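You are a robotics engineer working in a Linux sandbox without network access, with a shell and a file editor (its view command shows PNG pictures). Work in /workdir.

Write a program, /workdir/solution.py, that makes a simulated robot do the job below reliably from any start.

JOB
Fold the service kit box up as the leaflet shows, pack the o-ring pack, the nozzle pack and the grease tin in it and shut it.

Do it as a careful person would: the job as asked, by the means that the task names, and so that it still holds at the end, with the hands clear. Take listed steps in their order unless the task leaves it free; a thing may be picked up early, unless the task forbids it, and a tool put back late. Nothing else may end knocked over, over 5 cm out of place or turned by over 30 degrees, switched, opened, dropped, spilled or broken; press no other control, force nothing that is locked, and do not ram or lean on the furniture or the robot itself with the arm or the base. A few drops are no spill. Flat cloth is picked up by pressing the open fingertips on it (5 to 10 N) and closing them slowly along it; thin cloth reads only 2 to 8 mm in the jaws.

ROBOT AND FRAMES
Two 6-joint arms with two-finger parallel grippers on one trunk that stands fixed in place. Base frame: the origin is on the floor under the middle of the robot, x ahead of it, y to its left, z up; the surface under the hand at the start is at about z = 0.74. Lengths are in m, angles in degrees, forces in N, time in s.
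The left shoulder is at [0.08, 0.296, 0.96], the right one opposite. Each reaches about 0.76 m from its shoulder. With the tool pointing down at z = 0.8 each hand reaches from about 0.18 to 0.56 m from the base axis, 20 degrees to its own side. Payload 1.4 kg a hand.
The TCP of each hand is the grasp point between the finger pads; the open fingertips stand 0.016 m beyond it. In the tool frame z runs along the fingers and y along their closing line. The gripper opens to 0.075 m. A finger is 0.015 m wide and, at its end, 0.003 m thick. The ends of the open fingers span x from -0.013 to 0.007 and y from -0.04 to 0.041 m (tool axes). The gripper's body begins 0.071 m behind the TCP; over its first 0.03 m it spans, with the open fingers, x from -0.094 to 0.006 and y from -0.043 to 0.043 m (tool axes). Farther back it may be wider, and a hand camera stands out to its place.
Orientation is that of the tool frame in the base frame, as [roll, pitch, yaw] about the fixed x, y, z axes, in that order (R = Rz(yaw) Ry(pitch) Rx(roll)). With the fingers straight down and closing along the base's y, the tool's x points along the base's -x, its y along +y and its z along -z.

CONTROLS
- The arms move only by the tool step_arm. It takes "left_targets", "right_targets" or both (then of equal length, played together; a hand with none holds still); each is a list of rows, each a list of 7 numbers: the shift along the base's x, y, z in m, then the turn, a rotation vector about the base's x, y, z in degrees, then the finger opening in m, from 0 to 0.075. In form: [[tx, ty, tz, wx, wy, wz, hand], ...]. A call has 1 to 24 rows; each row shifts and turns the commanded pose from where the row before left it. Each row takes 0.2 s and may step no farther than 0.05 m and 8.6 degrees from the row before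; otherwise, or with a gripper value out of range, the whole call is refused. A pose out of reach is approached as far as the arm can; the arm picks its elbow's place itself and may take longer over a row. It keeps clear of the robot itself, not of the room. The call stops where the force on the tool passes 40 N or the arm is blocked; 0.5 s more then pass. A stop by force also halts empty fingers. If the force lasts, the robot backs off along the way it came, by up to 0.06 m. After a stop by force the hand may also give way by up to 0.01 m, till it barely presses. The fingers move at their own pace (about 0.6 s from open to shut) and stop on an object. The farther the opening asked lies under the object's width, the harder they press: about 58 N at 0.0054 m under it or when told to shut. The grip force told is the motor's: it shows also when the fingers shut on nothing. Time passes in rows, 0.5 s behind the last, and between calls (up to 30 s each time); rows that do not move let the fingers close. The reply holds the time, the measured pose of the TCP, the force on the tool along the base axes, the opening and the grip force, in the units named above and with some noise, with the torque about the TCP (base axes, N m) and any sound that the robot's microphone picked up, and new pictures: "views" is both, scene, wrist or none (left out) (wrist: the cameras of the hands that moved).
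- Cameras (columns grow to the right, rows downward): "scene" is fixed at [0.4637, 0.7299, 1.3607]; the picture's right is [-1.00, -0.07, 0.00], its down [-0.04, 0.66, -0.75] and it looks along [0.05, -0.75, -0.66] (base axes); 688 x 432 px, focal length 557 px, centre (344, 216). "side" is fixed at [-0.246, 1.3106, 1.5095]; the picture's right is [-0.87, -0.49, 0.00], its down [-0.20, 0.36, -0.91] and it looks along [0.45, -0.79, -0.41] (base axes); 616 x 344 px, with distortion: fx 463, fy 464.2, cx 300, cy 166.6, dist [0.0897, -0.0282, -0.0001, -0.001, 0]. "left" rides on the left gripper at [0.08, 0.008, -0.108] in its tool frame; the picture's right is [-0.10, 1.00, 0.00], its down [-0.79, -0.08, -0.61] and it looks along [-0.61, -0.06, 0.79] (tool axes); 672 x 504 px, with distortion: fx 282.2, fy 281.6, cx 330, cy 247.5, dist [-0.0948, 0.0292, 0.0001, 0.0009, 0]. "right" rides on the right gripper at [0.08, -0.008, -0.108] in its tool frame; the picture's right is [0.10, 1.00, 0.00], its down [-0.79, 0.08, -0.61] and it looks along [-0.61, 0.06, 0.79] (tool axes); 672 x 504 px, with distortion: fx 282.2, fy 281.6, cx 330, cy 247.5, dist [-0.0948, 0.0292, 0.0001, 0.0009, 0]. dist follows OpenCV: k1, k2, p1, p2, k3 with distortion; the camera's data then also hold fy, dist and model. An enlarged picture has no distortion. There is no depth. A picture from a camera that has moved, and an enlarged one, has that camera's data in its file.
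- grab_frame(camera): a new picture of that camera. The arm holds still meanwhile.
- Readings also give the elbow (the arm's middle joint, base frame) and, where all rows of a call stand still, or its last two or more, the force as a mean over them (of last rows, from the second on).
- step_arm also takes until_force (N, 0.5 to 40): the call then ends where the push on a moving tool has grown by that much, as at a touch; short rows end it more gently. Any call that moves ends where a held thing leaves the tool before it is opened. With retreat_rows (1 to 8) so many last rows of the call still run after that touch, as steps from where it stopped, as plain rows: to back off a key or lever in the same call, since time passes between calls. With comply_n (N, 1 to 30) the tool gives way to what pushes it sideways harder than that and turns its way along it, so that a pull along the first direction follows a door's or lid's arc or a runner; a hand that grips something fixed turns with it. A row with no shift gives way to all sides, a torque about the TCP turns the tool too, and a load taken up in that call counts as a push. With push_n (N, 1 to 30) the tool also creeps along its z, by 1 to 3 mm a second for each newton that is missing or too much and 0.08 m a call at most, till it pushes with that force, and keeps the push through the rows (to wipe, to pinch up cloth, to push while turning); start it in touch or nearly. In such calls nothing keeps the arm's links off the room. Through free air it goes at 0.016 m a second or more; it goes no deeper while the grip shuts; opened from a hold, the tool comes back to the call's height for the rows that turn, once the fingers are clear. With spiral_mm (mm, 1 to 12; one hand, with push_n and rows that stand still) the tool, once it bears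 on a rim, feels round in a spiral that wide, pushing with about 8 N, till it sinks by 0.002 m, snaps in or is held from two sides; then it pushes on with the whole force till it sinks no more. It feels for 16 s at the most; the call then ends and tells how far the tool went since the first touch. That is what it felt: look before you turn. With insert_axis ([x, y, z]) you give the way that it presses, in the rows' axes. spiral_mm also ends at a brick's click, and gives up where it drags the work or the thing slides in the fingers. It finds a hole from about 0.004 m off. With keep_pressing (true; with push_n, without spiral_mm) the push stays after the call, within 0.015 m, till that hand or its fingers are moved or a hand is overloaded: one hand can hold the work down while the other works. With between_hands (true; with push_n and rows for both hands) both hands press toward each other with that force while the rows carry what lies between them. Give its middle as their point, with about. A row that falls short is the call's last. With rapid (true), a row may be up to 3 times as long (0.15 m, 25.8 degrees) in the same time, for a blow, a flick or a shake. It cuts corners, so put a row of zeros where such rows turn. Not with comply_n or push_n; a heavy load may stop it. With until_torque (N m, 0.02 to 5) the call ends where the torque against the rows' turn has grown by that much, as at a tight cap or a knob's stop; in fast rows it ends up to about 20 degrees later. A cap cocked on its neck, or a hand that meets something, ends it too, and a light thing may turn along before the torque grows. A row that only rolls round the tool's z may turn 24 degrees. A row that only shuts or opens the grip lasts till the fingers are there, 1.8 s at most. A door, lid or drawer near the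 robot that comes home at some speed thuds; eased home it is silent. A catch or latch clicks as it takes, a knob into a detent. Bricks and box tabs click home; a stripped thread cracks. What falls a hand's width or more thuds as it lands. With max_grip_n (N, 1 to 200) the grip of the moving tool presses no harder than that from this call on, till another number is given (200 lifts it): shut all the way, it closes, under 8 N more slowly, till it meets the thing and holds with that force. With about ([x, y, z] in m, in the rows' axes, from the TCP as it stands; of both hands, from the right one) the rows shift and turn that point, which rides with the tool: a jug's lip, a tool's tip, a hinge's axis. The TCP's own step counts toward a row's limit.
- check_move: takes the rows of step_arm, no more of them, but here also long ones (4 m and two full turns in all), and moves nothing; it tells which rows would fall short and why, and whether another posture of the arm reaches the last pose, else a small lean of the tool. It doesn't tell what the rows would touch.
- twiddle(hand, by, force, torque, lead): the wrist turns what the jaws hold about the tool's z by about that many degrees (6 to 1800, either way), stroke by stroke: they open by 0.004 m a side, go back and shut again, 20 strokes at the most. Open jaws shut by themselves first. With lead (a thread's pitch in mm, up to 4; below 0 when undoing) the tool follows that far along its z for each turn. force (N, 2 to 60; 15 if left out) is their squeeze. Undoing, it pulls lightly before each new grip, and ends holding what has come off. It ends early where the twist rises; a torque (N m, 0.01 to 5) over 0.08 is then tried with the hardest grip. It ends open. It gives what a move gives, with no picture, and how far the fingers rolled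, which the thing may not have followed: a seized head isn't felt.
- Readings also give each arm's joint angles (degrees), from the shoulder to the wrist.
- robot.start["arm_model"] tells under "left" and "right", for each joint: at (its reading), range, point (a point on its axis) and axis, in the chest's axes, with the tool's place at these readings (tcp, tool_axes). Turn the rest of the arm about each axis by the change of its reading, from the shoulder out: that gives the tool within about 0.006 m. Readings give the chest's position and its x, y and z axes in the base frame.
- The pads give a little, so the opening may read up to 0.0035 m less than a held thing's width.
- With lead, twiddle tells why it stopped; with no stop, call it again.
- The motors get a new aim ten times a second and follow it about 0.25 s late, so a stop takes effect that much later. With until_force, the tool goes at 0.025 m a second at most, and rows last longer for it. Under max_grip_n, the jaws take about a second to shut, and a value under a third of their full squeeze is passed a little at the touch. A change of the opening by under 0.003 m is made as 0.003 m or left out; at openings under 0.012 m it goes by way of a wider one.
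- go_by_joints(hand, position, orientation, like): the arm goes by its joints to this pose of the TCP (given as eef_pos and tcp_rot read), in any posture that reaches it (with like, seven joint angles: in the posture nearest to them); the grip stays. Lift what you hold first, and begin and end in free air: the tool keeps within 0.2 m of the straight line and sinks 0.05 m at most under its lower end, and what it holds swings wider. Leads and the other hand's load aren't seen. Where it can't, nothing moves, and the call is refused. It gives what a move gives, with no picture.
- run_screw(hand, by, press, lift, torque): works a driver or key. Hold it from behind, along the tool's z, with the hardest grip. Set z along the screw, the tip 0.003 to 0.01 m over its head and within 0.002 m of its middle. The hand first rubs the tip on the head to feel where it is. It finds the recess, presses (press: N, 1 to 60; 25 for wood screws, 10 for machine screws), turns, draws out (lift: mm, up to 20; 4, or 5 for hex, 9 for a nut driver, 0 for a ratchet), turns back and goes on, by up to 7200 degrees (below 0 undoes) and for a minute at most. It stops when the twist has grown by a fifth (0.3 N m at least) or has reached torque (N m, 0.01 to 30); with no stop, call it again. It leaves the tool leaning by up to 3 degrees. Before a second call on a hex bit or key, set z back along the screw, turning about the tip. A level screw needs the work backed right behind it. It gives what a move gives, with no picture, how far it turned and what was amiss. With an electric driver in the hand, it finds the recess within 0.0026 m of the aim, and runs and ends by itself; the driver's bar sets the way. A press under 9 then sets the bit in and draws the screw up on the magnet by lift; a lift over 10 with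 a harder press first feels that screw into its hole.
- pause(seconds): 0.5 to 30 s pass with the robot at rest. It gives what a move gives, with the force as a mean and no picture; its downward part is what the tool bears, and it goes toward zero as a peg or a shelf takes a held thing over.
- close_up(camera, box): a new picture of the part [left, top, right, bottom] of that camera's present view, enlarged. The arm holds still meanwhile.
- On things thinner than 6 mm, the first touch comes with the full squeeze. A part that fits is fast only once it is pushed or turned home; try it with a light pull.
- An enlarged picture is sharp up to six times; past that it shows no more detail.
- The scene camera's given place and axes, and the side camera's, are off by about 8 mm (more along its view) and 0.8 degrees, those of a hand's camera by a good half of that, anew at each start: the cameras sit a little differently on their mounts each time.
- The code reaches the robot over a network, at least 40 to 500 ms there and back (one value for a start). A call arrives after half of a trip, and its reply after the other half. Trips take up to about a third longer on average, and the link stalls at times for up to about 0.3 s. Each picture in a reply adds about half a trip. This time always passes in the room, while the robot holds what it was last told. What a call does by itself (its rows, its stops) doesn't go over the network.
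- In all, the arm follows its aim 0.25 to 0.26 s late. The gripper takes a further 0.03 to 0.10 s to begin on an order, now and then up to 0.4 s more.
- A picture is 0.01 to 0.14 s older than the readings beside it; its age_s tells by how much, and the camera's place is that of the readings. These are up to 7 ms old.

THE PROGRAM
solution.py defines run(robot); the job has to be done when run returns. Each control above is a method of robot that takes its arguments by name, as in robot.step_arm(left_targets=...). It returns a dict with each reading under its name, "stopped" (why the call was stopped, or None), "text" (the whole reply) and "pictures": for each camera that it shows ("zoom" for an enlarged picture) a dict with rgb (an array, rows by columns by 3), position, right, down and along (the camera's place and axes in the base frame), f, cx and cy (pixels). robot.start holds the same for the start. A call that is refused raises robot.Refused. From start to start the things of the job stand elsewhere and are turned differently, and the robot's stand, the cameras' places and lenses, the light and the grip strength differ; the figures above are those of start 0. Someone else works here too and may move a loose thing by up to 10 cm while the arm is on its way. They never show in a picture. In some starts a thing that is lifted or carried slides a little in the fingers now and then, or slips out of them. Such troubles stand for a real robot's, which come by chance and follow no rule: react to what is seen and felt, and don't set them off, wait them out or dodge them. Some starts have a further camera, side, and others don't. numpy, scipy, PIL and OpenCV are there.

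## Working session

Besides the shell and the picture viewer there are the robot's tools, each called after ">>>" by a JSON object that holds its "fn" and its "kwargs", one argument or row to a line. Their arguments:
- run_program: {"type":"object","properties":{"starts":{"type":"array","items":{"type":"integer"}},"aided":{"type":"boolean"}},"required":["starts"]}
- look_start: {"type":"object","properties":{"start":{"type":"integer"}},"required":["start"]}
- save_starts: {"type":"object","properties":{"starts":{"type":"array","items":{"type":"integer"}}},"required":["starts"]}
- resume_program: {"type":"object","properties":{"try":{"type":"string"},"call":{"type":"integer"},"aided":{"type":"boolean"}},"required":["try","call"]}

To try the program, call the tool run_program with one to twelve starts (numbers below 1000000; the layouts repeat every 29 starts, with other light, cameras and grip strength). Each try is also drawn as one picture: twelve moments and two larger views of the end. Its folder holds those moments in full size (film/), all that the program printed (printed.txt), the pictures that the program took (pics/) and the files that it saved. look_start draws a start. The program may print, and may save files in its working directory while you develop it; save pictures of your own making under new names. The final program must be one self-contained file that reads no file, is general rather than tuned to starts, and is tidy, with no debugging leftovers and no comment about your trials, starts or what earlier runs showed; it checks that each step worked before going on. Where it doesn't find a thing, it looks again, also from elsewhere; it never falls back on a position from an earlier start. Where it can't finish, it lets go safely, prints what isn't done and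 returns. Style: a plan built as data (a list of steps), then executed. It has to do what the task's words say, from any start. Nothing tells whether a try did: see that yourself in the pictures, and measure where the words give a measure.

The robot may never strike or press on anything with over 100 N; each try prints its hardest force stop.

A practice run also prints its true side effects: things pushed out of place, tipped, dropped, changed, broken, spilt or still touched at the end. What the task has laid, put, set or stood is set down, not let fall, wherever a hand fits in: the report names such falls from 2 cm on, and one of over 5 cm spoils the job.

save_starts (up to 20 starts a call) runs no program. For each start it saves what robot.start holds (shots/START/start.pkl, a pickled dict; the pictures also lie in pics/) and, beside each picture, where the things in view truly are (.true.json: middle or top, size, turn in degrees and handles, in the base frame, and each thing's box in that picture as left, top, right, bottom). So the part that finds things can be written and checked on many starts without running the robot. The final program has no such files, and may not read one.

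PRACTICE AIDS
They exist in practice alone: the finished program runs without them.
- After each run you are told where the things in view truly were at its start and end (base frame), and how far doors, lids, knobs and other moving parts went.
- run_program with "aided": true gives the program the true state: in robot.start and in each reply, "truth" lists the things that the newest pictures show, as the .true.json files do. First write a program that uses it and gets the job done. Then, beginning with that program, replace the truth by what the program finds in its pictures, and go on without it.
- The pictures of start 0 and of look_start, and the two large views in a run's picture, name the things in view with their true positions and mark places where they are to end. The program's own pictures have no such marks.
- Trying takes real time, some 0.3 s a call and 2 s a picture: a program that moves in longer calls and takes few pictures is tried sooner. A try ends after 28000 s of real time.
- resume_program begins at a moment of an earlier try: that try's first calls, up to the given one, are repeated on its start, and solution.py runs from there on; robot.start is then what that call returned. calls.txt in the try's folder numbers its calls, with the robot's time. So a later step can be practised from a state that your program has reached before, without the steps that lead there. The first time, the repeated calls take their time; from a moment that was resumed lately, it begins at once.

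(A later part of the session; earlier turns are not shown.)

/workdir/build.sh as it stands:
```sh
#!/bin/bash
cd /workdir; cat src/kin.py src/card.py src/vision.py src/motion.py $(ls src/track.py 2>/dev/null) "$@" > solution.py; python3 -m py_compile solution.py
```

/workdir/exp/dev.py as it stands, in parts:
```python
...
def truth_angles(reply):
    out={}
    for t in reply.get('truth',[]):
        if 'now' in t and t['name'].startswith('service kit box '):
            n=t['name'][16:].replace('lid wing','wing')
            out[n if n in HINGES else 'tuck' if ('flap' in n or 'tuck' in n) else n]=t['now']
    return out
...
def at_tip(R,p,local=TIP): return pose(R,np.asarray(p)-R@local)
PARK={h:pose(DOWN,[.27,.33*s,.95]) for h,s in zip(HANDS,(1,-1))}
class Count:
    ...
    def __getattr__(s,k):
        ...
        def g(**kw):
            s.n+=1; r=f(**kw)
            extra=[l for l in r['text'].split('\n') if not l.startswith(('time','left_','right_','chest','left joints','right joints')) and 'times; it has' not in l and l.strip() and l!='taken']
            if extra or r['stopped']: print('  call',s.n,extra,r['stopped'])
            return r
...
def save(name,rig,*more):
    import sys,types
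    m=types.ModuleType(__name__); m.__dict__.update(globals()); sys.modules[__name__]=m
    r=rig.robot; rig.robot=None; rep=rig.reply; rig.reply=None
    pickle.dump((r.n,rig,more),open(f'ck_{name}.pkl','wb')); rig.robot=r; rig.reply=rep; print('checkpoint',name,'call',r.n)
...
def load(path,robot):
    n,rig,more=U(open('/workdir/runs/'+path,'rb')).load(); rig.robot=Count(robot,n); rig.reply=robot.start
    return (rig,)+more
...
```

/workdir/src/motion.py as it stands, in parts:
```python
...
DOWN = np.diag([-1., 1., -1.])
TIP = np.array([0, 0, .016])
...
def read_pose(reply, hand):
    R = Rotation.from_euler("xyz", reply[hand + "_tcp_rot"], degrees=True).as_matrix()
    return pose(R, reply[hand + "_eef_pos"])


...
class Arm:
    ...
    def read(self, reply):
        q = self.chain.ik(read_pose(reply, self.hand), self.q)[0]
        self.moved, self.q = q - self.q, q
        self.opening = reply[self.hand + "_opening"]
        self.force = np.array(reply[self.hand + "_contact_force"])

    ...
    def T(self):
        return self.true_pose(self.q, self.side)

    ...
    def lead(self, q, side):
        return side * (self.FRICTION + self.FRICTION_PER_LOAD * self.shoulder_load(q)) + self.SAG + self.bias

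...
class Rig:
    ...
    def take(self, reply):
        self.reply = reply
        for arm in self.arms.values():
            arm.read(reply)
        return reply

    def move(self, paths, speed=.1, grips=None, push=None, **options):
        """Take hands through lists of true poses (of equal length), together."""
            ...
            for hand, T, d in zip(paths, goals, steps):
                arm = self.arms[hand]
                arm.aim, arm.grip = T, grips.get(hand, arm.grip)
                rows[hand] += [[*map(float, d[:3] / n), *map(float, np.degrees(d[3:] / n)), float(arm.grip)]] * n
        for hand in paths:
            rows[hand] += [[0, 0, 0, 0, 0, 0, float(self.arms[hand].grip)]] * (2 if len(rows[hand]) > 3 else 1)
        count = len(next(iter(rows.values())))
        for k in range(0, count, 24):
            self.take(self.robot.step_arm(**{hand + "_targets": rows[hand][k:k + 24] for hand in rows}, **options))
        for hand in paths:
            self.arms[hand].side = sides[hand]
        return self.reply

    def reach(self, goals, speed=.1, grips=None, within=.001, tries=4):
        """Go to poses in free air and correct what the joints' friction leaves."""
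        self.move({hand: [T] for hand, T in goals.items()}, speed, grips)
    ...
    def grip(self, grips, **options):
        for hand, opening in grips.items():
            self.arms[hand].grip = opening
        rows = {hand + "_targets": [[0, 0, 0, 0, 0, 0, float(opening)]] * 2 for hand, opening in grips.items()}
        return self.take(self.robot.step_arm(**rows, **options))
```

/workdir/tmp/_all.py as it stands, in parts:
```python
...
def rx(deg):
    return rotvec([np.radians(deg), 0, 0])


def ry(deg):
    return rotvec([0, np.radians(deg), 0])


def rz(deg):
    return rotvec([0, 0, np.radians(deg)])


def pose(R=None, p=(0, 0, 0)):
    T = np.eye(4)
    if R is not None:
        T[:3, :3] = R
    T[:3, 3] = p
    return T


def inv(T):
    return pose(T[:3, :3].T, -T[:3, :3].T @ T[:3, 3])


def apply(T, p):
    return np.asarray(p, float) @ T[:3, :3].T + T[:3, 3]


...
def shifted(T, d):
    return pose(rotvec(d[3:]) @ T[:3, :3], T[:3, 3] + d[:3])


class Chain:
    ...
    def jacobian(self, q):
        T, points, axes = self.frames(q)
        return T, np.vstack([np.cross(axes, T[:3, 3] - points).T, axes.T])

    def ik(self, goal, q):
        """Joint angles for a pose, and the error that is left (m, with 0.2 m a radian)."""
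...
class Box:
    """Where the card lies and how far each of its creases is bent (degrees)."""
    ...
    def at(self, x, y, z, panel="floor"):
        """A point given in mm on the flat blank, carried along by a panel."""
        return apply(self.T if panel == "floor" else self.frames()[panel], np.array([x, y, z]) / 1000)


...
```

```bash
cd /workdir; cat > exp/e7.py <<'E'
def run(robot):
    rig,box=load('010_start2/ck_cal.pkl',robot); L,R=rig.arms['left'],rig.arms['right']; B=box.T[:3,:3]
    Rh=B@rx(25)@DOWN
    rig.reach({'right':at_tip(Rh,box.at(0,0,12))},grips={'right':0.0})
    rig.move({'right':[at_tip(Rh,box.at(0,0,1))]},.02)
    rig.move({'right':[at_tip(Rh,box.at(0,0,3))]},.02,push={'right':np.array([0,0,-16])})
    op=.06; F=np.array([0,op/2,.016])
    def st(tag,pic=True):
        r=rig.robot.grab_frame(camera='left') if pic else None
        p=apply(inv(box.T),apply(L.T,F))*1000
        a=truth_angles(r).get('left side') if pic else None
        b=[t for t in r['truth'] if t['name']=='service kit box'] if pic else []
        print(tag,p,'F',B.T@L.force,'angle',a,apply(inv(box.T),b[0]['centre'])*1000 if b else '')
        return a
    tilt,f=5,9
    Rs=B@rx(-tilt)@DOWN
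    rig.reach({'left':at_tip(Rs,box.at(0,136,8),F)},grips={'left':op})
    rig.move({'left':[at_tip(Rs,box.at(0,136,0),F)]},.02)
    rig.move({'left':[at_tip(Rs,box.at(0,136,0),F)]},.02,push={'left':B@[0,0,-2]}); st('down',False)
    z0=apply(inv(box.T),apply(L.T,F))[2]*1000
    rig.move({'left':[at_tip(Rs,box.at(0,131,z0),F)]},.02,push={'left':B@[0,-1,-2]})
    rig.move({'left':[at_tip(Rs,box.at(0,131,z0),F)]},.02,push={'left':B@[0,-f,-2]}); st('in')
    for al,f in ((5,9),(10,9),(15,9),(20,8),(25,7),(30,6),(40,4),(50,3),(60,2)):
        y,z=86.5+45*np.cos(np.radians(al)),45*np.sin(np.radians(al))
        rig.move({'left':[at_tip(Rs,box.at(0,y-2,z+z0),F)]},.02,push={'left':B@[0,-f,1]}); a=st(f'al{al}')
    rig.move({'left':[at_tip(Rs,box.at(0,150,50),F)]},.03); a=st('away')
    rig.move({'left':[at_tip(Rs,box.at(0,150,80),F)]},.05)
    save('side',rig,box)
E
./build.sh exp/dev.py exp/e7.py
```

```text
(no output)
```

>>> {"fn": "resume_program", "kwargs": {
  "try": "010_start2",
  "call": 33,
  "aided": true
}}

```text
start 2: the program ran to its end; ended at 96 s after 35 calls; force stops 0; side effects: kit mailer is still touched; picture: runs/013_start2/film.png
truly, at the start (base frame, m): service kit box middle [0.372, -0.001, 0.741], turned -94.0 degrees; o-ring pack middle [0.488, 0.232, 0.749], turned -163.0 degrees; service kit box inside top [0.374, -0.001, 0.743], turned -94.0 degrees; nozzle pack middle [0.469, -0.18, 0.749], turned 25.0 degrees; grease tin middle [0.334, -0.26, 0.749], turned -130.0 degrees; service kit box right front ear middle [0.27, -0.103, 0.741], turned to -0.0 degrees (shut 90.0, open 0.0); service kit box left front ear middle [0.286, 0.115, 0.741], turned to -0.0 degrees (shut 90.0, open 0.0); service kit box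 right side middle [0.364, -0.11, 0.741], turned to 0.0 degrees (shut 90.0, open 0.0); service kit box left side middle [0.38, 0.108, 0.741], turned to 0.0 degrees (shut 90.0, open 0.0); service kit box front wall middle [0.281, 0.006, 0.741], turned to -0.0 degrees (shut 90.0, open 0.0); service kit box wall top middle [0.255, 0.008, 0.741], turned to -0.0 degrees (shut 90.0, open 0.0); service kit box inner wall middle [0.23, 0.01, 0.741], turned to 0.0 degrees (shut 90.0, open 0.0); service kit box left back ear middle [0.471, 0.101, 0.741], turned to 0.0 degrees (shut 90.0, open 0.0); service kit box right back ear middle [0.455, -0.116, 0.741], turned to 0.0 degrees (shut 90.0, open 0.0); service kit box back wall middle [0.464, -0.008, 0.741], turned to -0.0 degrees (shut 90.0, open 0.0); service kit box left lid wing middle [0.56, 0.084, 0.741], turned to 0.0 degrees (shut 90.0, open 0.0)
truly, at the end (base frame, m): service kit box middle [0.373, -0.001, 0.741], turned -94.0 degrees; o-ring pack middle [0.488, 0.232, 0.749], turned -163.0 degrees; service kit box inside top [0.374, -0.001, 0.743], turned -94.0 degrees; nozzle pack middle [0.469, -0.18, 0.749], turned 25.0 degrees; grease tin middle [0.334, -0.26, 0.749], turned -130.0 degrees; service kit box front wall middle [0.281, 0.006, 0.741], turned to 0.0 degrees (shut 90.0, open 0.0); service kit box back wall middle [0.464, -0.008, 0.741], turned to 0.1 degrees (shut 90.0, open 0.0); service kit box left side middle [0.381, 0.108, 0.741], turned to 0.0 degrees (shut 90.0, open 0.0); service kit box right side middle [0.364, -0.11, 0.741], turned to 0.0 degrees (shut 90.0, open 0.0); service kit box wall top middle [0.255, 0.008, 0.742], turned to -0.0 degrees (shut 90.0, open 0.0); service kit box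 left front ear middle [0.287, 0.115, 0.742], turned to -0.0 degrees (shut 90.0, open 0.0); service kit box left back ear middle [0.472, 0.101, 0.741], turned to 0.0 degrees (shut 90.0, open 0.0); service kit box right back ear middle [0.455, -0.116, 0.742], turned to 0.1 degrees (shut 90.0, open 0.0); service kit box right front ear middle [0.27, -0.103, 0.742], turned to -0.0 degrees (shut 90.0, open 0.0); service kit box inner wall middle [0.23, 0.01, 0.742], turned to -0.0 degrees (shut 90.0, open 0.0); service kit box lid middle [0.55, -0.014, 0.741], turned to -0.0 degrees (shut 90.0, open 0.0)
truly, parts that move: service kit box right front ear turns from 90 (shut) to 0 (open) degrees: -0 at the start, -0 to -0 on the way, -0 at the end; service kit box left front ear turns from 90 (shut) to 0 (open) degrees: -0 at the start, -0 to -0 on the way, -0 at the end; service kit box right side turns from 90 (shut) to 0 (open) degrees: 0 at the start, 0 to 0 on the way, 0 at the end; service kit box left side turns from 90 (shut) to 0 (open) degrees: 0 at the start, 0 to 12.1 on the way, 0 at the end; service kit box front wall turns from 90 (shut) to 0 (open) degrees: -0 at the start, -0 to -0 on the way, 0 at the end; service kit box wall top turns from 90 (shut) to 0 (open) degrees: -0 at the start, -0 to -0 on the way, -0 at the end; service kit box inner wall turns from 90 (shut) to 0 (open) degrees: 0 at the start, 0 to 0 on the way, -0 at the end; service kit box left back ear turns from 90 (shut) to 0 (open) degrees: 0 at the start, 0 to 0 on the way, 0 at the end
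down [ -1.4 137.1  -0.4] F [-7.5  4.5  4.1] angle None 
in [ -1.1 127.6  -0. ] F [-8.  11.6  5. ] angle 0.0 [ 4.9 -0.   1. ]
al5 [ -0.8 127.3   1.8] F [-0.7  9.3 -5.8] angle 1.6 [ 4.9 -0.   1. ]
al10 [ -0.7 127.1   5.3] F [ 1.4  9.7 -5.8] angle 5.8 [ 4.9 -0.   1. ]
al15 [ -0.9 127.1   7.3] F [-0.3  9.1 -6.7] angle 8.4 [ 4.9 -0.   1. ]
al20 [ -0.9 126.6  10.1] F [ 1.3  7.8 -7.2] angle 12.1 [ 4.9 -0.   1. ]
al25 [ 6.4 93.1 28.1] F [ 0.1  0.  -3.2] angle 0.0 [ 4.9 -0.   1. ]
al30 [ 5.6 90.9 26.7] F [-1.8  0.2  2. ] angle 0.0 [ 4.9 -0.   1. ]
al40 [ 5.7 97.8 32.6] F [-7.7  2.9  0.9] angle 0.0 [ 4.9 -0.   1. ]
al50 [ 4.9 96.4 38. ] F [-0.   0.2 -3.2] angle 0.0 [ 4.9 -0.   1. ]
al60 [ 2.7 94.1 41.7] F [-6.4  2.9  1.6] angle 0.0 [ 4.9 -0.   1. ]
away [ -1.6 151.   49.7] F [ 7.3 -2.6 -2.4] angle 0.0 [5.9 0.1 1. ]
checkpoint side call 68
```

```bash
cd /workdir; cat > exp/e8.py <<'E'
def run(robot):
    rig,box=load('010_start2/ck_cal.pkl',robot); L,R=rig.arms['left'],rig.arms['right']; B=box.T[:3,:3]
    Rh=B@rx(25)@DOWN
    rig.reach({'right':at_tip(Rh,box.at(-20,-10,12))},grips={'right':0.0})
    rig.move({'right':[at_tip(Rh,box.at(-20,-10,1))]},.02)
    rig.move({'right':[at_tip(Rh,box.at(-20,-10,3))]},.02,push={'right':np.array([0,0,-14])})
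    op=.07
    Rs=B@ry(-6)@rz(-90)@DOWN
    s=-np.sign((B.T@Rs)[0,1]); F=np.array([0,s*op/2,.016]); print(B.T@Rs)
    def st(tag,pic=True):
        r=rig.robot.grab_frame(camera='left') if pic else None
        p=apply(inv(box.T),apply(L.T,F))*1000
        a={k:v for k,v in truth_angles(r).items() if abs(v)>.9} if pic else None
        b=[t for t in r['truth'] if t['name']=='service kit box'] if pic else []
        print(tag,p,'F',B.T@L.force,a)
        return a
    f=5
    rig.reach({'left':at_tip(Rs,box.at(-129,106,8),F)},grips={'left':op})
    rig.move({'left':[at_tip(Rs,box.at(-129,106,0),F)]},.02)
    rig.move({'left':[at_tip(Rs,box.at(-129,106,0),F)]},.02,push={'left':B@[0,0,-2]}); st('down',False)
    z0=apply(inv(box.T),apply(L.T,F))[2]*1000
    rig.move({'left':[at_tip(Rs,box.at(-124,106,z0),F)]},.02,push={'left':B@[1,0,-2]})
    rig.move({'left':[at_tip(Rs,box.at(-124,106,z0),F)]},.02,push={'left':B@[f,0,-2]}); st('in')
    for al,f in ((5,5),(10,5),(15,5),(20,5),(25,5),(30,5),(40,4),(50,3)):
        x,z=-65.7-58.6*np.cos(np.radians(al)),58.6*np.sin(np.radians(min(al,30)))
        rig.move({'left':[at_tip(Rs,box.at(x+1,106,z+z0),F)]},.02,push={'left':B@[f,0,0]}); a=st(f'al{al}')
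    rig.move({'left':[at_tip(Rs,box.at(-135,106,30),F)]},.03); a=st('away')
    rig.move({'left':[at_tip(Rs,box.at(-135,106,80),F)]},.05); st('up')
    save('ear',rig,box)
E
./build.sh exp/dev.py exp/e8.py
```

```text
(no output)
```

>>> {"fn": "resume_program", "kwargs": {
  "try": "010_start2",
  "call": 33,
  "aided": true
}}

```text
start 2: the program ran to its end; ended at 89 s after 33 calls; force stops 0; side effects: kit mailer is still touched; picture: runs/014_start2/film.png
truly, at the start (base frame, m): service kit box middle [0.372, -0.001, 0.741], turned -94.0 degrees; o-ring pack middle [0.488, 0.232, 0.749], turned -163.0 degrees; service kit box inside top [0.374, -0.001, 0.743], turned -94.0 degrees; nozzle pack middle [0.469, -0.18, 0.749], turned 25.0 degrees; grease tin middle [0.334, -0.26, 0.749], turned -130.0 degrees; service kit box right front ear middle [0.27, -0.103, 0.741], turned to -0.0 degrees (shut 90.0, open 0.0); service kit box left front ear middle [0.286, 0.115, 0.741], turned to -0.0 degrees (shut 90.0, open 0.0); service kit box right side middle [0.364, -0.11, 0.741], turned to 0.0 degrees (shut 90.0, open 0.0); service kit box left side middle [0.38, 0.108, 0.741], turned to 0.0 degrees (shut 90.0, open 0.0); service kit box front wall middle [0.281, 0.006, 0.741], turned to -0.0 degrees (shut 90.0, open 0.0); service kit box wall top middle [0.255, 0.008, 0.741], turned to -0.0 degrees (shut 90.0, open 0.0); service kit box inner wall middle [0.23, 0.01, 0.741], turned to 0.0 degrees (shut 90.0, open 0.0); service kit box left back ear middle [0.471, 0.101, 0.741], turned to 0.0 degrees (shut 90.0, open 0.0); service kit box right back ear middle [0.455, -0.116, 0.741], turned to 0.0 degrees (shut 90.0, open 0.0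); service kit box back wall middle [0.464, -0.008, 0.741], turned to -0.0 degrees (shut 90.0, open 0.0); service kit box left lid wing middle [0.56, 0.084, 0.741], turned to 0.0 degrees (shut 90.0, open 0.0)
truly, at the end (base frame, m): service kit box middle [0.373, -0.001, 0.741], turned -95.0 degrees; o-ring pack middle [0.488, 0.232, 0.749], turned -163.0 degrees; service kit box inside top [0.375, -0.001, 0.743], turned -95.0 degrees; nozzle pack middle [0.469, -0.18, 0.749], turned 25.0 degrees; grease tin middle [0.334, -0.26, 0.749], turned -130.0 degrees; service kit box front wall middle [0.282, 0.007, 0.741], turned to 0.0 degrees (shut 90.0, open 0.0); service kit box left front ear middle [0.289, 0.116, 0.748], turned to 12.6 degrees (shut 90.0, open 0.0); service kit box right side middle [0.364, -0.11, 0.741], turned to 0.0 degrees (shut 90.0, open 0.0); service kit box wall top middle [0.256, 0.009, 0.742], turned to -0.0 degrees (shut 90.0, open 0.0); service kit box back wall middle [0.465, -0.008, 0.741], turned to 0.0 degrees (shut 90.0, open 0.0); service kit box right front ear middle [0.27, -0.102, 0.742], turned to 0.0 degrees (shut 90.0, open 0.0); service kit box inner wall middle [0.231, 0.011, 0.742], turned to -0.0 degrees (shut 90.0, open 0.0); service kit box left side middle [0.382, 0.108, 0.741], turned to 0.0 degrees (shut 90.0, open 0.0); service kit box right back ear middle [0.455, -0.117, 0.742], turned to 0.0 degrees (shut 90.0, open 0.0); service kit box left back ear middle [0.473, 0.1, 0.742], turned to 0.0 degrees (shut 90.0, open 0.0); service kit box lid middle [0.551, -0.016, 0.742], turned to -0.0 degrees (shut 90.0, open 0.0)
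truly, parts that move: service kit box right front ear turns from 90 (shut) to 0 (open) degrees: -0 at the start, -0 to -0 on the way, 0 at the end; service kit box left front ear turns from 90 (shut) to 0 (open) degrees: -0 at the start, -0 to 32.4 on the way, 12.6 at the end; service kit box right side turns from 90 (shut) to 0 (open) degrees: 0 at the start, 0 to 0 on the way, 0 at the end; service kit box left side turns from 90 (shut) to 0 (open) degrees: 0 at the start, 0 to 0.2 on the way, 0 at the end; service kit box front wall turns from 90 (shut) to 0 (open) degrees: -0 at the start, -0 to -0 on the way, 0 at the end; service kit box wall top turns from 90 (shut) to 0 (open) degrees: -0 at the start, -0 to -0 on the way, -0 at the end; service kit box inner wall turns from 90 (shut) to 0 (open) degrees: 0 at the start, 0 to 0 on the way, -0 at the end; service kit box left back ear turns from 90 (shut) to 0 (open) degrees: 0 at the start, 0 to 0 on the way, 0 at the end
[[-0.   1.   0.1]
 [ 1.   0.  -0. ]
 [-0.   0.1 -1. ]]
down [-130.   107.5    0. ] F [-4.9  3.5  3. ] None
in [-122.5  107.8    0.3] F [ 1.2 -2.6 -1.8] {}
al5 [-121.7  108.3    4.7] F [-4.8  0.1 -4.8] {'left front ear': 4.3}
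al10 [-121.   108.1    9.5] F [-4.8  0.  -4.6] {'left front ear': 9.1}
al15 [-120.2  107.9   15. ] F [-5.2 -0.6 -4.1] {'left front ear': 14.5}
al20 [-118.6  108.1   19.5] F [-5.   0.5 -4.2] {'left front ear': 19.1}
al25 [-116.5  108.1   25. ] F [-4.6  0.5 -2.3] {'left front ear': 25.0}
al30 [-113.7  108.    30.1] F [-4.6 -0.9 -3.7] {'left front ear': 30.9}
al40 [-113.1  107.8   31.3] F [-9.5  3.3  2.3] {'left front ear': 32.4}
al50 [-112.5  109.1   30.3] F [-12.    3.    3.4] {'left front ear': 31.2}
away [-135.7  106.5   30. ] F [ 4.5 -3.1 -2.5] {'left front ear': 12.7}
up [-135.2  106.2   81.5] F [-1.7 -0.6 -3.8] {'left front ear': 12.6}
checkpoint ear call 66
```

```bash
cd /workdir; cat >> exp/dev.py <<'E'
def cosd(a): return np.cos(np.radians(a))
def sind(a): return np.sin(np.radians(a))
def load_of(arm):
    qa=arm.chain.ik(arm.aim,arm.q)[0]; J=arm.chain.jacobian(arm.q)[1]
    tau=(qa-arm.q-arm.lead(arm.q,arm.side))*arm.STIFFNESS; w=1/(arm.FRICTION*arm.STIFFNESS)
    return np.linalg.lstsq(J[:3].T*w[:,None],tau*w,rcond=None)[0]
def st(rig,box,tag,h,F=TIP,cam=None):
    a=rig.arms[h]; r=rig.robot.grab_frame(camera=cam) if cam else None
    Tb=inv(box.T)@a.T; out=f'{tag} {apply(Tb,F)*1000} z{Tb[:3,2]*100} F{box.T[:3,:3].T@load_of(a)} o{a.opening*1000:.1f}'
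    if r:
        out+=' '+' '.join(f'{k}={v}' for k,v in truth_angles(r).items() if abs(v)>.9)
        b=[t for t in r['truth'] if t['name']=='service kit box']
        if b: out+=f" box{apply(inv(box.T),b[0]['centre'])*1000} {b[0]['yaw']} t{b[0].get('tilt')}"
    print(out); return r
E
cat > exp/e9.py <<'E'
def run(robot):
    rig,box=load('014_start2/ck_ear.pkl',robot); L,R=rig.arms['left'],rig.arms['right']; B=box.T[:3,:3]
    op=.03; F=np.array([0,op/2,.016])
    Rs=B@rx(-50)@DOWN
    rig.reach({'left':at_tip(Rs,box.at(-105,145,30),F)},grips={'left':op})
    rig.reach({'left':at_tip(Rs,box.at(-105,140,3),F)})
    rig.move({'left':[at_tip(Rs,box.at(-105,122,2),F)]},.03); st(rig,box,'under','left',F,'left')
    for x,z,f in ((-85,2.5,0),(-70,3,2),(-50,4,3),(-25,4,3),(0,4,3)):
        rig.move({'left':[at_tip(Rs,box.at(x,121,z),F)]},.03,push={'left':B@[f*.7,-f*.3,f]}); st(rig,box,f'x{x}','left',F,'left')
    for al,f in ((20,6),(30,8),(40,8),(50,8),(60,8),(70,8)):
        r=33; n=np.array([0,-sind(al),cosd(al)]); p=np.array([0,86.5+r*cosd(al),1.5+r*sind(al)])-1.5*n
        Rs=B@rx(-min(50,100-al))@DOWN
        rig.move({'left':[at_tip(Rs,box.at(*p),F)]},.03,push={'left':B@n*f}); st(rig,box,f'al{al} {p}','left',F,'left')
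    rig.move({'left':[at_tip(Rs,box.at(0,140,25),F)]},.03); st(rig,box,'away','left',F,'left')
    rig.robot.grab_frame(camera='scene')
    save('side',rig,box)
E
./build.sh exp/dev.py exp/e9.py
```

```text
(no output)
```

>>> {"fn": "resume_program", "kwargs": {
  "try": "014_start2",
  "call": 66,
  "aided": true
}}

```text
start 2: the program ran to its end; ended at 131 s after 34 calls; force stops 0; side effects: kit mailer is still touched; picture: runs/015_start2/film.png
truly, at the start (base frame, m): service kit box middle [0.372, -0.001, 0.741], turned -94.0 degrees; o-ring pack middle [0.488, 0.232, 0.749], turned -163.0 degrees; service kit box inside top [0.374, -0.001, 0.743], turned -94.0 degrees; nozzle pack middle [0.469, -0.18, 0.749], turned 25.0 degrees; grease tin middle [0.334, -0.26, 0.749], turned -130.0 degrees; service kit box right front ear middle [0.27, -0.103, 0.741], turned to -0.0 degrees (shut 90.0, open 0.0); service kit box left front ear middle [0.286, 0.115, 0.741], turned to -0.0 degrees (shut 90.0, open 0.0); service kit box right side middle [0.364, -0.11, 0.741], turned to 0.0 degrees (shut 90.0, open 0.0); service kit box left side middle [0.38, 0.108, 0.741], turned to 0.0 degrees (shut 90.0, open 0.0); service kit box front wall middle [0.281, 0.006, 0.741], turned to -0.0 degrees (shut 90.0, open 0.0); service kit box wall top middle [0.255, 0.008, 0.741], turned to -0.0 degrees (shut 90.0, open 0.0); service kit box inner wall middle [0.23, 0.01, 0.741], turned to 0.0 degrees (shut 90.0, open 0.0); service kit box left back ear middle [0.471, 0.101, 0.741], turned to 0.0 degrees (shut 90.0, open 0.0); service kit box right back ear middle [0.455, -0.116, 0.741], turned to 0.0 degrees (shut 90.0, open 0.0); service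 kit box back wall middle [0.464, -0.008, 0.741], turned to -0.0 degrees (shut 90.0, open 0.0); service kit box left lid wing middle [0.56, 0.084, 0.741], turned to 0.0 degrees (shut 90.0, open 0.0)
truly, at the end (base frame, m): service kit box middle [0.389, -0.013, 0.741], turned -109.0 degrees; o-ring pack middle [0.488, 0.232, 0.749], turned -163.0 degrees; service kit box inside top [0.391, -0.014, 0.743], turned -109.0 degrees; nozzle pack middle [0.457, -0.194, 0.749], turned 22.0 degrees; grease tin middle [0.334, -0.26, 0.749], turned -130.0 degrees; service kit box left front ear middle [0.332, 0.11, 0.762], turned to 14.4 degrees (shut 90.0, open 0.0); service kit box left side middle [0.422, 0.085, 0.757], turned to 42.5 degrees (shut 90.0, open 0.0); service kit box front wall middle [0.302, 0.016, 0.742], turned to 0.1 degrees (shut 90.0, open 0.0); service kit box right side middle [0.354, -0.117, 0.742], turned to 0.2 degrees (shut 90.0, open 0.0); service kit box wall top middle [0.278, 0.025, 0.742], turned to -0.0 degrees (shut 90.0, open 0.0); service kit box back wall middle [0.476, -0.043, 0.741], turned to 0.0 degrees (shut 90.0, open 0.0); service kit box right front ear middle [0.265, -0.086, 0.742], turned to 0.0 degrees (shut 90.0, open 0.0); service kit box inner wall middle [0.254, 0.033, 0.742], turned to -0.0 degrees (shut 90.0, open 0.0); service kit box right back ear middle [0.441, -0.146, 0.742], turned to 0.1 degrees (shut 90.0, open 0.0); service kit box left back ear middle [0.509, 0.055, 0.757], turned to 0.0 degrees (shut 90.0, open 0.0); service kit box lid middle [0.558, -0.07, 0.742], turned to -0.0 degrees (shut 90.0, open 0.0)
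truly, parts that move: service kit box right front ear turns from 90 (shut) to 0 (open) degrees: -0 at the start, -0 to -0 on the way, 0 at the end; service kit box left front ear turns from 90 (shut) to 0 (open) degrees: -0 at the start, -0 to 32.4 on the way, 14.4 at the end; service kit box right side turns from 90 (shut) to 0 (open) degrees: 0 at the start, 0 to 0.2 on the way, 0.2 at the end; service kit box left side turns from 90 (shut) to 0 (open) degrees: 0 at the start, 0 to 89.1 on the way, 42.5 at the end; service kit box front wall turns from 90 (shut) to 0 (open) degrees: -0 at the start, -0 to 0.1 on the way, 0.1 at the end; service kit box wall top turns from 90 (shut) to 0 (open) degrees: -0 at the start, -0 to -0 on the way, -0 at the end; service kit box inner wall turns from 90 (shut) to 0 (open) degrees: 0 at the start, 0 to 0 on the way, -0 at the end; service kit box left back ear turns from 90 (shut) to 0 (open) degrees: 0 at the start, 0 to 0 on the way, 0 at the end
under [-108.   124.2    2.8] z[ -0.1 -76.2 -64.8] F[-0.  -2.7 -2.1] o29.9 left front ear=13.7 box[5.9 0.1 1. ] -95.0 t0
x-85 [-97.8 122.6   3.2] z[ -3.3 -76.1 -64.8] F[ 1.9 -2.2 -1.7] o30.1 left front ear=21.9 left side=1.1 box[5.9 0.1 1. ] -95.0 t0
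x-70 [-85.1 123.1   3.2] z[ -3.4 -76.5 -64.3] F[ 3.5 -3.   0.1] o30.1 left front ear=28.3 left side=4.8 box[5.9 0.1 1. ] -95.0 t0
x-50 [-72.5 124.1   4.9] z[ -5.4 -76.3 -64.4] F[ 5.5 -4.5  0. ] o30.4 left front ear=15.4 left side=10.4 box[ 8.  -0.8  1. ] -96.0 t0
x-25 [-44.8 124.9   4.5] z[ -5.  -76.3 -64.4] F[ 5.6 -4.6  0.3] o30.4 left front ear=15.2 left side=9.7 box[17.4 -6.1  1. ] -103.0 t0
x0 [-29.  125.2   4.1] z[ -7.4 -75.5 -65.2] F[ 6.8 -4.6  0.1] o30.4 left front ear=17.9 left side=8.6 box[21.7 -9.8  1. ] -108.0 t0
al20 [  0.  118.   11.4] [-28.7 123.4   9. ] z[ -7.4 -75.7 -64.9] F[ 5.3 -6.   3.6] o30.6 left front ear=19.1 left side=13.8 box[21.7 -9.8  1. ] -108.0 t0
al30 [  0.  115.8  16.7] [-27.5 119.2  18.8] z[ -7.3 -76.1 -64.4] F[ 5.4 -8.1  3.6] o30.6 left front ear=22.1 left side=27.2 box[ 22.7 -10.7   1. ] -108.0 t0
al40 [  0.  112.7  21.6] [-28.1 113.9  26.5] z[ -7.8 -76.8 -63.5] F[ 5.7 -9.   2.2] o30.6 left front ear=22.6 left side=39.8 box[ 22.7 -10.7   1. ] -108.0 t0
al50 [  0.  108.9  25.8] [-29.1 107.1  31.9] z[ -8.6 -76.7 -63.6] F[ 5.9 -8.7  1.7] o30.6 left front ear=25.9 left side=55.1 box[ 22.7 -10.7   1. ] -109.0 t0
al60 [  0.  104.3  29.3] [-10.1  88.6  43.1] z[ -3.9 -69.  -72.3] F[ 1.8 -4.1  1. ] o30.4 left front ear=14.5 left side=89.0 box[ 22.7 -10.7   1. ] -109.0 t0
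al70 [ 0.  99.2 32. ] [ 2.1 65.7 53.1] z[ -0.4 -61.4 -78.9] F[ 0.1 -0.4 -0.5] o29.9 left side=44.2 left front ear=14.4 box[ 22.7 -10.7   1. ] -109.0 t0
away [ -2.  142.3  23.8] z[ -0.7 -49.7 -86.8] F[ 0.2 -0.6  0.1] o29.9 left front ear=14.4 left side=42.5 box[ 22.7 -10.7   1. ] -109.0 t0
checkpoint side call 100
```

```bash
cd /workdir; cat >> exp/dev.py <<'E'
def tbox(rig,box,cam='scene',off=None):
    r=rig.robot.grab_frame(camera=cam); t={x['name']:x for x in r['truth']}
    b=t['service kit box']; ax=[t[k]['axis'] for k in t if k.endswith(('front wall',)) and 'axis' in t[k]]
    yaw=np.degrees(np.arctan2(-ax[0][0],ax[0][1])) if ax else b['yaw']+90
    T=pose(rz(yaw),[b['centre'][0]-.0049,b['centre'][1],.74])
    return Box(T,box.angles|truth_angles(r))
E
cat > exp/e10.py <<'E'
def run(robot):
    rig,box=load('015_start2/ck_side.pkl',robot); L,R=rig.arms['left'],rig.arms['right']
    box=tbox(rig,box); B=box.T[:3,:3]
    rig.move({'right':[shifted(R.T,np.array([0,0,.03,0,0,0]))]},.05)
    Rh=B@ry(-10)@DOWN
    rig.reach({'right':at_tip(Rh,box.at(0,-40,15))},grips={'right':0.065})
    rig.move({'right':[at_tip(Rh,box.at(0,-40,1))]},.02)
    rig.move({'right':[at_tip(Rh,box.at(0,-40,3))]},.02,push={'right':np.array([0,0,-16])})
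    Rs=B@rx(-35)@DOWN; F=np.array([0,-.002,.015])
    rig.reach({'left':at_tip(Rs,box.at(0,130,15),F)},grips={'left':0.})
    def arc(a0,a1,f=4.5,r=36):
        ps=[];
        for al in np.arange(a0,a1+.1,10):
            n=np.array([0,-sind(al),cosd(al)]); p=np.array([0,86.5+r*cosd(al),1.5+r*sind(al)])-1.5*n
            ps.append(at_tip(Rs,box.at(*p),F))
        def force(T):
            p=apply(inv(box.T),apply(T,F))*1000; al=np.degrees(np.arctan2(p[2]-1.5,p[1]-86.5))
            return B@np.array([0,-sind(al),cosd(al)])*f*np.clip((al-a0)/40,0,1)
        rig.move({'left':ps},.03,push={'left':force})
    def back(a1,a0,r=38):
        rig.move({'left':[at_tip(Rs,box.at(0,86.5+r*cosd(al),1.5+r*sind(al)),F) for al in np.arange(a1,a0,-15)]},.04)
    a0=30
    for a1,hold in ((90,0),(90,20),(110,0),(130,0),(130,20),(150,0),(170,0),(170,20)):
        arc(a0,a1); st(rig,box,f'at{a1}','left',F,'left')
        if hold: rig.robot.pause(seconds=hold); st(rig,box,f' held','left',F,'left')
        back(a1,25); st(rig,box,' back','left',F,'left'); rig.robot.pause(seconds=10); r=rig.robot.grab_frame(camera='scene'); print('  later',truth_angles(r).get('left side'))
    save('side',rig,box)
E
./build.sh exp/dev.py exp/e10.py
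```

```text
(no output)
```

>>> {"fn": "resume_program", "kwargs": {
  "try": "015_start2",
  "call": 100,
  "aided": true
}}

```text
start 2: the program ran to its end; ended at 372 s after 68 calls; force stops 1, the hardest at 40 N; side effects: kit mailer is still touched; picture: runs/016_start2/film.png
truly, at the start (base frame, m): service kit box middle [0.372, -0.001, 0.741], turned -94.0 degrees; o-ring pack middle [0.488, 0.232, 0.749], turned -163.0 degrees; service kit box inside top [0.374, -0.001, 0.743], turned -94.0 degrees; nozzle pack middle [0.469, -0.18, 0.749], turned 25.0 degrees; grease tin middle [0.334, -0.26, 0.749], turned -130.0 degrees; service kit box right front ear middle [0.27, -0.103, 0.741], turned to -0.0 degrees (shut 90.0, open 0.0); service kit box left front ear middle [0.286, 0.115, 0.741], turned to -0.0 degrees (shut 90.0, open 0.0); service kit box right side middle [0.364, -0.11, 0.741], turned to 0.0 degrees (shut 90.0, open 0.0); service kit box left side middle [0.38, 0.108, 0.741], turned to 0.0 degrees (shut 90.0, open 0.0); service kit box front wall middle [0.281, 0.006, 0.741], turned to -0.0 degrees (shut 90.0, open 0.0); service kit box wall top middle [0.255, 0.008, 0.741], turned to -0.0 degrees (shut 90.0, open 0.0); service kit box inner wall middle [0.23, 0.01, 0.741], turned to 0.0 degrees (shut 90.0, open 0.0); service kit box left back ear middle [0.471, 0.101, 0.741], turned to 0.0 degrees (shut 90.0, open 0.0); service kit box right back ear middle [0.455, -0.116, 0.741], turned to 0.0 degrees (shut 90.0, open 0.0); service kit box back wall middle [0.464, -0.008, 0.741], turned to -0.0 degrees (shut 90.0, open 0.0); service kit box left lid wing middle [0.56, 0.084, 0.741], turned to 0.0 degrees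 (shut 90.0, open 0.0)
truly, at the end (base frame, m): service kit box middle [0.388, -0.02, 0.741], turned -108.0 degrees; o-ring pack middle [0.488, 0.232, 0.749], turned -163.0 degrees; service kit box inside top [0.39, -0.02, 0.743], turned -108.0 degrees; nozzle pack middle [0.454, -0.198, 0.749], turned 22.0 degrees; grease tin middle [0.334, -0.26, 0.749], turned -130.0 degrees; service kit box right side middle [0.353, -0.123, 0.742], turned to 0.5 degrees (shut 90.0, open 0.0); service kit box left side middle [0.419, 0.073, 0.761], turned to 59.3 degrees (shut 90.0, open 0.0); service kit box front wall middle [0.301, 0.009, 0.742], turned to 0.1 degrees (shut 90.0, open 0.0); service kit box back wall middle [0.475, -0.049, 0.742], turned to 0.0 degrees (shut 90.0, open 0.0); service kit box left back ear middle [0.506, 0.044, 0.761], turned to 0.0 degrees (shut 90.0, open 0.0); service kit box right front ear middle [0.264, -0.093, 0.742], turned to 0.0 degrees (shut 90.0, open 0.0); service kit box right back ear middle [0.44, -0.152, 0.742], turned to 0.3 degrees (shut 90.0, open 0.0); service kit box wall top middle [0.276, 0.017, 0.742], turned to -0.4 degrees (shut 90.0, open 0.0); service kit box left front ear middle [0.329, 0.099, 0.763], turned to 10.2 degrees (shut 90.0, open 0.0); service kit box inner wall middle [0.252, 0.026, 0.742], turned to 0.6 degrees (shut 90.0, open 0.0); service kit box lid middle [0.557, -0.076, 0.742], turned to 0.0 degrees (shut 90.0, open 0.0)
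truly, parts that move: service kit box right front ear turns from 90 (shut) to 0 (open) degrees: -0 at the start, -0 to -0 on the way, 0 at the end; service kit box left front ear turns from 90 (shut) to 0 (open) degrees: -0 at the start, -0 to 28.3 on the way, 10.2 at the end; service kit box right side turns from 90 (shut) to 0 (open) degrees: 0 at the start, 0 to 0.5 on the way, 0.5 at the end; service kit box left side turns from 90 (shut) to 0 (open) degrees: 0 at the start, 0 to 100.1 on the way, 59.3 at the end; service kit box front wall turns from 90 (shut) to 0 (open) degrees: -0 at the start, -0.5 to 0.1 on the way, 0.1 at the end; service kit box wall top turns from 90 (shut) to 0 (open) degrees: -0 at the start, -0.5 to -0 on the way, -0.4 at the end; service kit box inner wall turns from 90 (shut) to 0 (open) degrees: 0 at the start, 0 to 0.8 on the way, 0.6 at the end; service kit box left back ear turns from 90 (shut) to 0 (open) degrees: 0 at the start, 0 to 0 on the way, 0 at the end
.5] o0.0 left side=98.8 left front ear=14.2 box[5.  0.6 2. ] -109.0 t0
 back [  1.8 123.9  19.8] z[  0.6 -54.9 -83.6] F[-0.1 -1.2  0.6] o0.0 left side=57.1 left front ear=14.1 box[5.  0.6 1. ] -109.0 t0
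  later 57.0
at130 [-0.4 80.1 27.6] z[  0.4 -55.7 -83.1] F[ 0.4 -7.7 -4.3] o0.0 left side=99.6 left front ear=13.9 box[5.  0.6 2. ] -109.0 t0
 back [  1.2 117.9  25.7] z[  0.4 -56.8 -82.3] F[-0.  -0.6 -0.1] o0.0 left side=57.6 left front ear=13.9 box[5.  0.6 1. ] -109.0 t0
  later 57.6
at130 [-1.2 80.2 27.7] z[  0.2 -55.5 -83.2] F[ 0.4 -7.8 -4.5] o0.0 left side=99.1 left front ear=13.6 box[5.  0.6 2. ] -109.0 t0
 held [-1.2 80.2 27.7] z[  0.2 -55.5 -83.2] F[ 0.4 -7.8 -4.5] o0.0 left side=100.1 left front ear=10.9 box[ 5.3 -0.3  1. ] -109.0 t0
 back [  0.4 118.7  25.6] z[  0.4 -56.8 -82.3] F[-0.1 -0.8 -0.3] o0.0 left side=58.2 left front ear=10.8 box[ 5.3 -0.3  1. ] -109.0 t0
  later 58.2
at150 [-0.6 81.6 12. ] z[  0.4 -50.6 -86.2] F[ 0.5 -8.2 -4.3] o0.0 left side=97.9 left front ear=10.5 box[ 5.3 -0.3  1. ] -109.0 t0
 back [  0.3 122.6  20.4] z[  0.1 -56.8 -82.3] F[ 0.2 -0.9 -0.3] o0.0 left side=58.7 left front ear=10.5 box[ 5.3 -0.3  1. ] -109.0 t0
  later 58.6
at170 [-0.3 83.4  2.1] z[  0.9 -48.8 -87.3] F[ 0.4 -8.8 -6.7] o0.0 left side=75.9 left front ear=10.2 box[ 5.3 -0.3  1. ] -109.0 t0
 back [  1.1 120.5  22.9] z[  0.3 -56.7 -82.4] F[ 0.1 -0.7 -0. ] o0.0 left side=59.0 left front ear=10.2 box[ 5.3 -0.3  1. ] -109.0 t0
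  later 59.0
  call 160 ['stops so far: 1, the hardest at 40 N', 'stopped in row 5 (left hand): the force on the tool passed its limit at 40 N (the readings are from after the stop); the commanded pose is now the measured one'] stopped in row 5 (left hand): the force on the tool passed its limit at 40 N (the readings are from after the stop); the commanded pose is now the measured one
at170 [ 0.1 85.8  3.6] z[  0.5 -48.8 -87.3] F[ 1.  -9.5 -7.1] o0.0 left side=75.8 left front ear=10.0 box[ 5.3 -0.3  2. ] -109.0 t0
  call 162 ['stops so far: 1, the hardest at 40 N'] None
 held [ 0.1 85.8  3.6] z[  0.5 -48.8 -87.3] F[ 1.  -9.5 -7.1] o0.0 left side=75.7 left front ear=10.1 box[ 5.6 -1.3  2. ] -109.0 t0
  call 164 ['stops so far: 1, the hardest at 40 N'] None
  call 165 ['stops so far: 1, the hardest at 40 N'] None
 back [ 15.3 146.3  46.7] z[  4.8 -53.6 -84.3] F[ 2.1 -8.9 -8.8] o0.0 left side=59.3 left front ear=10.2 box[ 5.9 -5.4  2. ] -108.0 t0
  call 167 ['stops so far: 1, the hardest at 40 N'] None
  later 59.3
checkpoint side call 168
```

```bash
cd /workdir; head -14 runs/016_start2/printed.txt | cut -c1-200
```

```text
at90 [-3.  84.6 37.6] z[ -1.  -58.7 -80.9] F[ 0.2 -3.7  0.3] o0.0 left side=93.4 left front ear=14.4 box[4.6 1.6 1. ] -109.0 t0
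 back [ -0.6 123.9  17.9] z[ -0.2 -55.7 -83.1] F[ 0.2 -0.9  0.4] o0.0 left side=48.3 left front ear=14.4 box[4.6 1.6 1. ] -109.0 t0
  later 48.3
at90 [-2.9 83.9 37.2] z[ -0.8 -58.9 -80.8] F[-0.  -3.5  0.4] o0.0 left side=94.6 left front ear=14.4 box[4.6 1.6 1. ] -109.0 t0
 held [-2.9 83.9 37.2] z[ -0.8 -58.9 -80.8] F[-0.  -3.5  0.4] o0.0 left side=97.1 left front ear=14.4 box[5.  0.6 1. ] -109.0 t0
 back [  0.1 122.6  18.8] z[ -0.1 -55.9 -82.9] F[ 0.1 -0.7  0.3] o0.0 left side=56.5 left front ear=14.3 box[5.  0.6 1. ] -109.0 t0
  later 56.5
at110 [-3.9 80.  37.1] z[ -1.3 -59.1 -80.6] F[ 1.  -5.9 -2.5] o0.0 left side=98.8 left front ear=14.2 box[5.  0.6 2. ] -109.0 t0
 back [  1.8 123.9  19.8] z[  0.6 -54.9 -83.6] F[-0.1 -1.2  0.6] o0.0 left side=57.1 left front ear=14.1 box[5.  0.6 1. ] -109.0 t0
  later 57.0
at130 [-0.4 80.1 27.6] z[  0.4 -55.7 -83.1] F[ 0.4 -7.7 -4.3] o0.0 left side=99.6 left front ear=13.9 box[5.  0.6 2. ] -109.0 t0
 back [  1.2 117.9  25.7] z[  0.4 -56.8 -82.3] F[-0.  -0.6 -0.1] o0.0 left side=57.6 left front ear=13.9 box[5.  0.6 1. ] -109.0 t0
  later 57.6
at130 [-1.2 80.2 27.7] z[  0.2 -55.5 -83.2] F[ 0.4 -7.8 -4.5] o0.0 left side=99.1 left front ear=13.6 box[5.  0.6 2. ] -109.0 t0
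```

View /workdir/runs/016_start2/film.png

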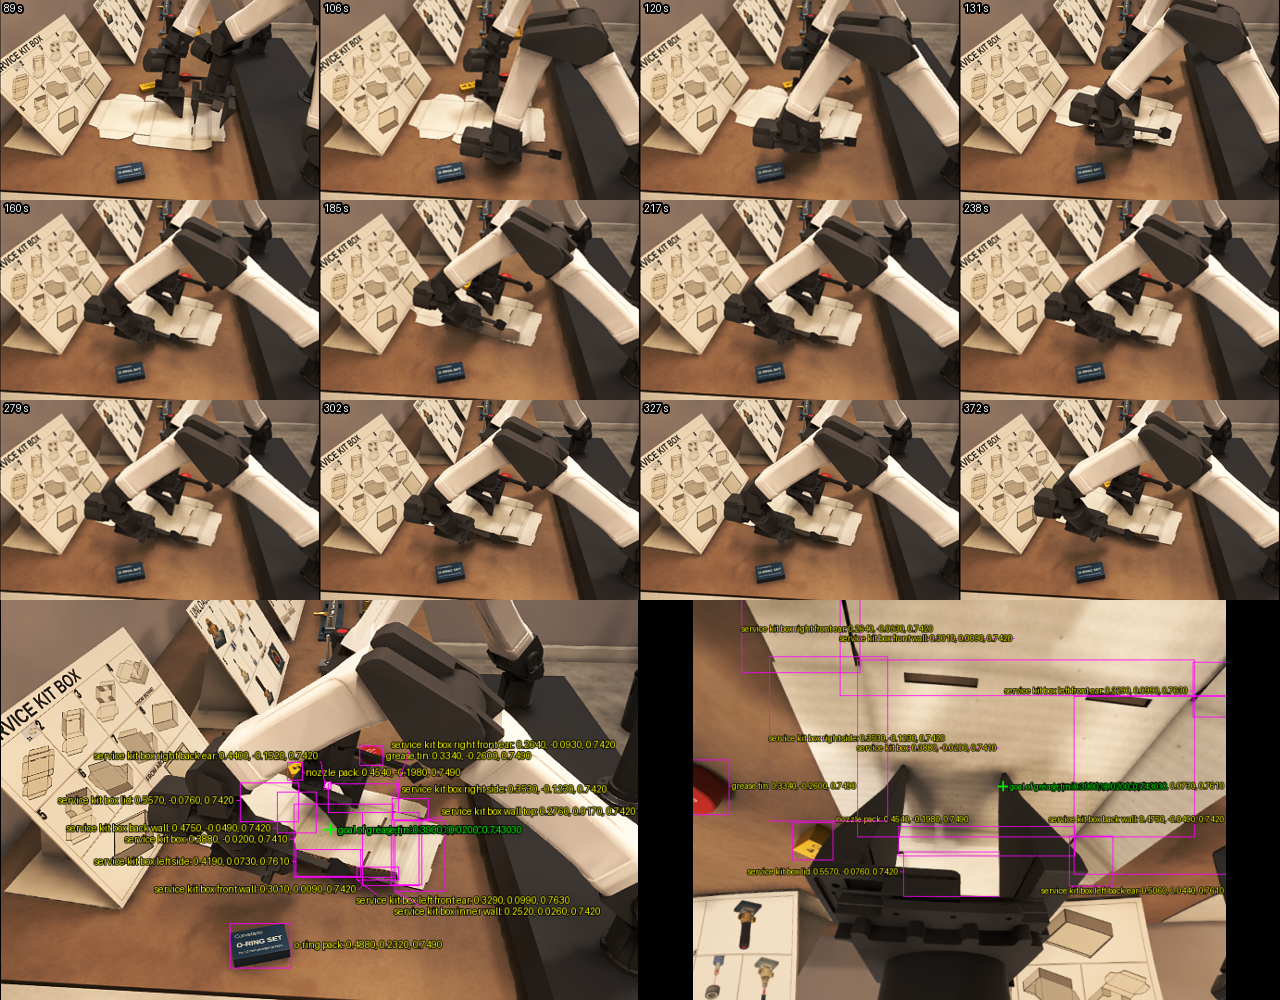

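```bash
cd /workdir; python3 - <<'E'
s=open('src/motion.py').read()
s=s.replace("""            self.take(self.robot.step_arm(**{hand + "_targets": rows[hand][k:k + 24] for hand in rows}, **options))
""","""            self.take(self.robot.step_arm(**{hand + "_targets": rows[hand][k:k + 24] for hand in rows}, **options))
            if self.reply["stopped"]:
                for hand in paths:
                    self.arms[hand].aim = read_pose(self.reply, hand)
                    self.arms[hand].side = np.zeros(6)
                return self.reply
""")
open('src/motion.py','w').write(s)
s=open('exp/dev.py').read()
s=s.replace("and l!='taken']","and l!='taken' and not l.startswith('stops so far')]")
s=s.replace("print('  call',s.n,extra,r['stopped'])","print('  call',s.n,extra)")
s+='''
def torque_of(arm):
    qa=arm.chain.ik(arm.aim,arm.q)[0]; J=arm.chain.jacobian(arm.q)[1]
    tau=(qa-arm.q-arm.lead(arm.q,arm.side))*arm.STIFFNESS
    return np.linalg.solve(J.T,tau)
def angs(rig,cam='scene'): return {k:v for k,v in truth_angles(rig.robot.grab_frame(camera=cam)).items() if abs(v)>.9}
'''
open('exp/dev.py','w').write(s)
E
cat > exp/e11.py <<'E'
def run(robot):
    rig,box=load('015_start2/ck_side.pkl',robot); L,R=rig.arms['left'],rig.arms['right']
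    box=tbox(rig,box); B=box.T[:3,:3]
    rig.move({'right':[shifted(R.T,np.array([0,0,.06,0,0,0])),PARK['right']]},.1)
    def G(al,r=16,x=0): 
        return at_tip(B@rx(al-90)@DOWN,box.at(x,86.5+r*cosd(al),1.5+r*sind(al)))
    rig.reach({'left':at_tip(G(42)[:3,:3],box.at(0,140,50))},grips={'left':.025})
    rig.reach({'left':G(42,55)}); rig.reach({'left':G(42)},.04); rig.grip({'left':0.}); st(rig,box,'grip','left',TIP,'left')
    a=42
    for a1 in (70,90,100,110,120,135,150):
        rig.move({'left':[G(x) for x in np.linspace(a,a1,4)[1:]]},.04,push={'left':np.array([0,0,-3.])}); a=a1
        st(rig,box,f'at{a1}','left',TIP,'left'); print('   w',torque_of(L)*[1,1,1,100,100,100])
    rig.robot.grab_frame(camera='scene')
    rig.move({'left':[G(x) for x in np.linspace(a,80,6)[1:]]},.04)
    rig.grip({'left':.04}); rig.move({'left':[G(80,80)]},.05); st(rig,box,'free','left',TIP,'left')
    save('side',rig,box)
E
./build.sh exp/dev.py exp/e11.py
```

```text
(no output)
```

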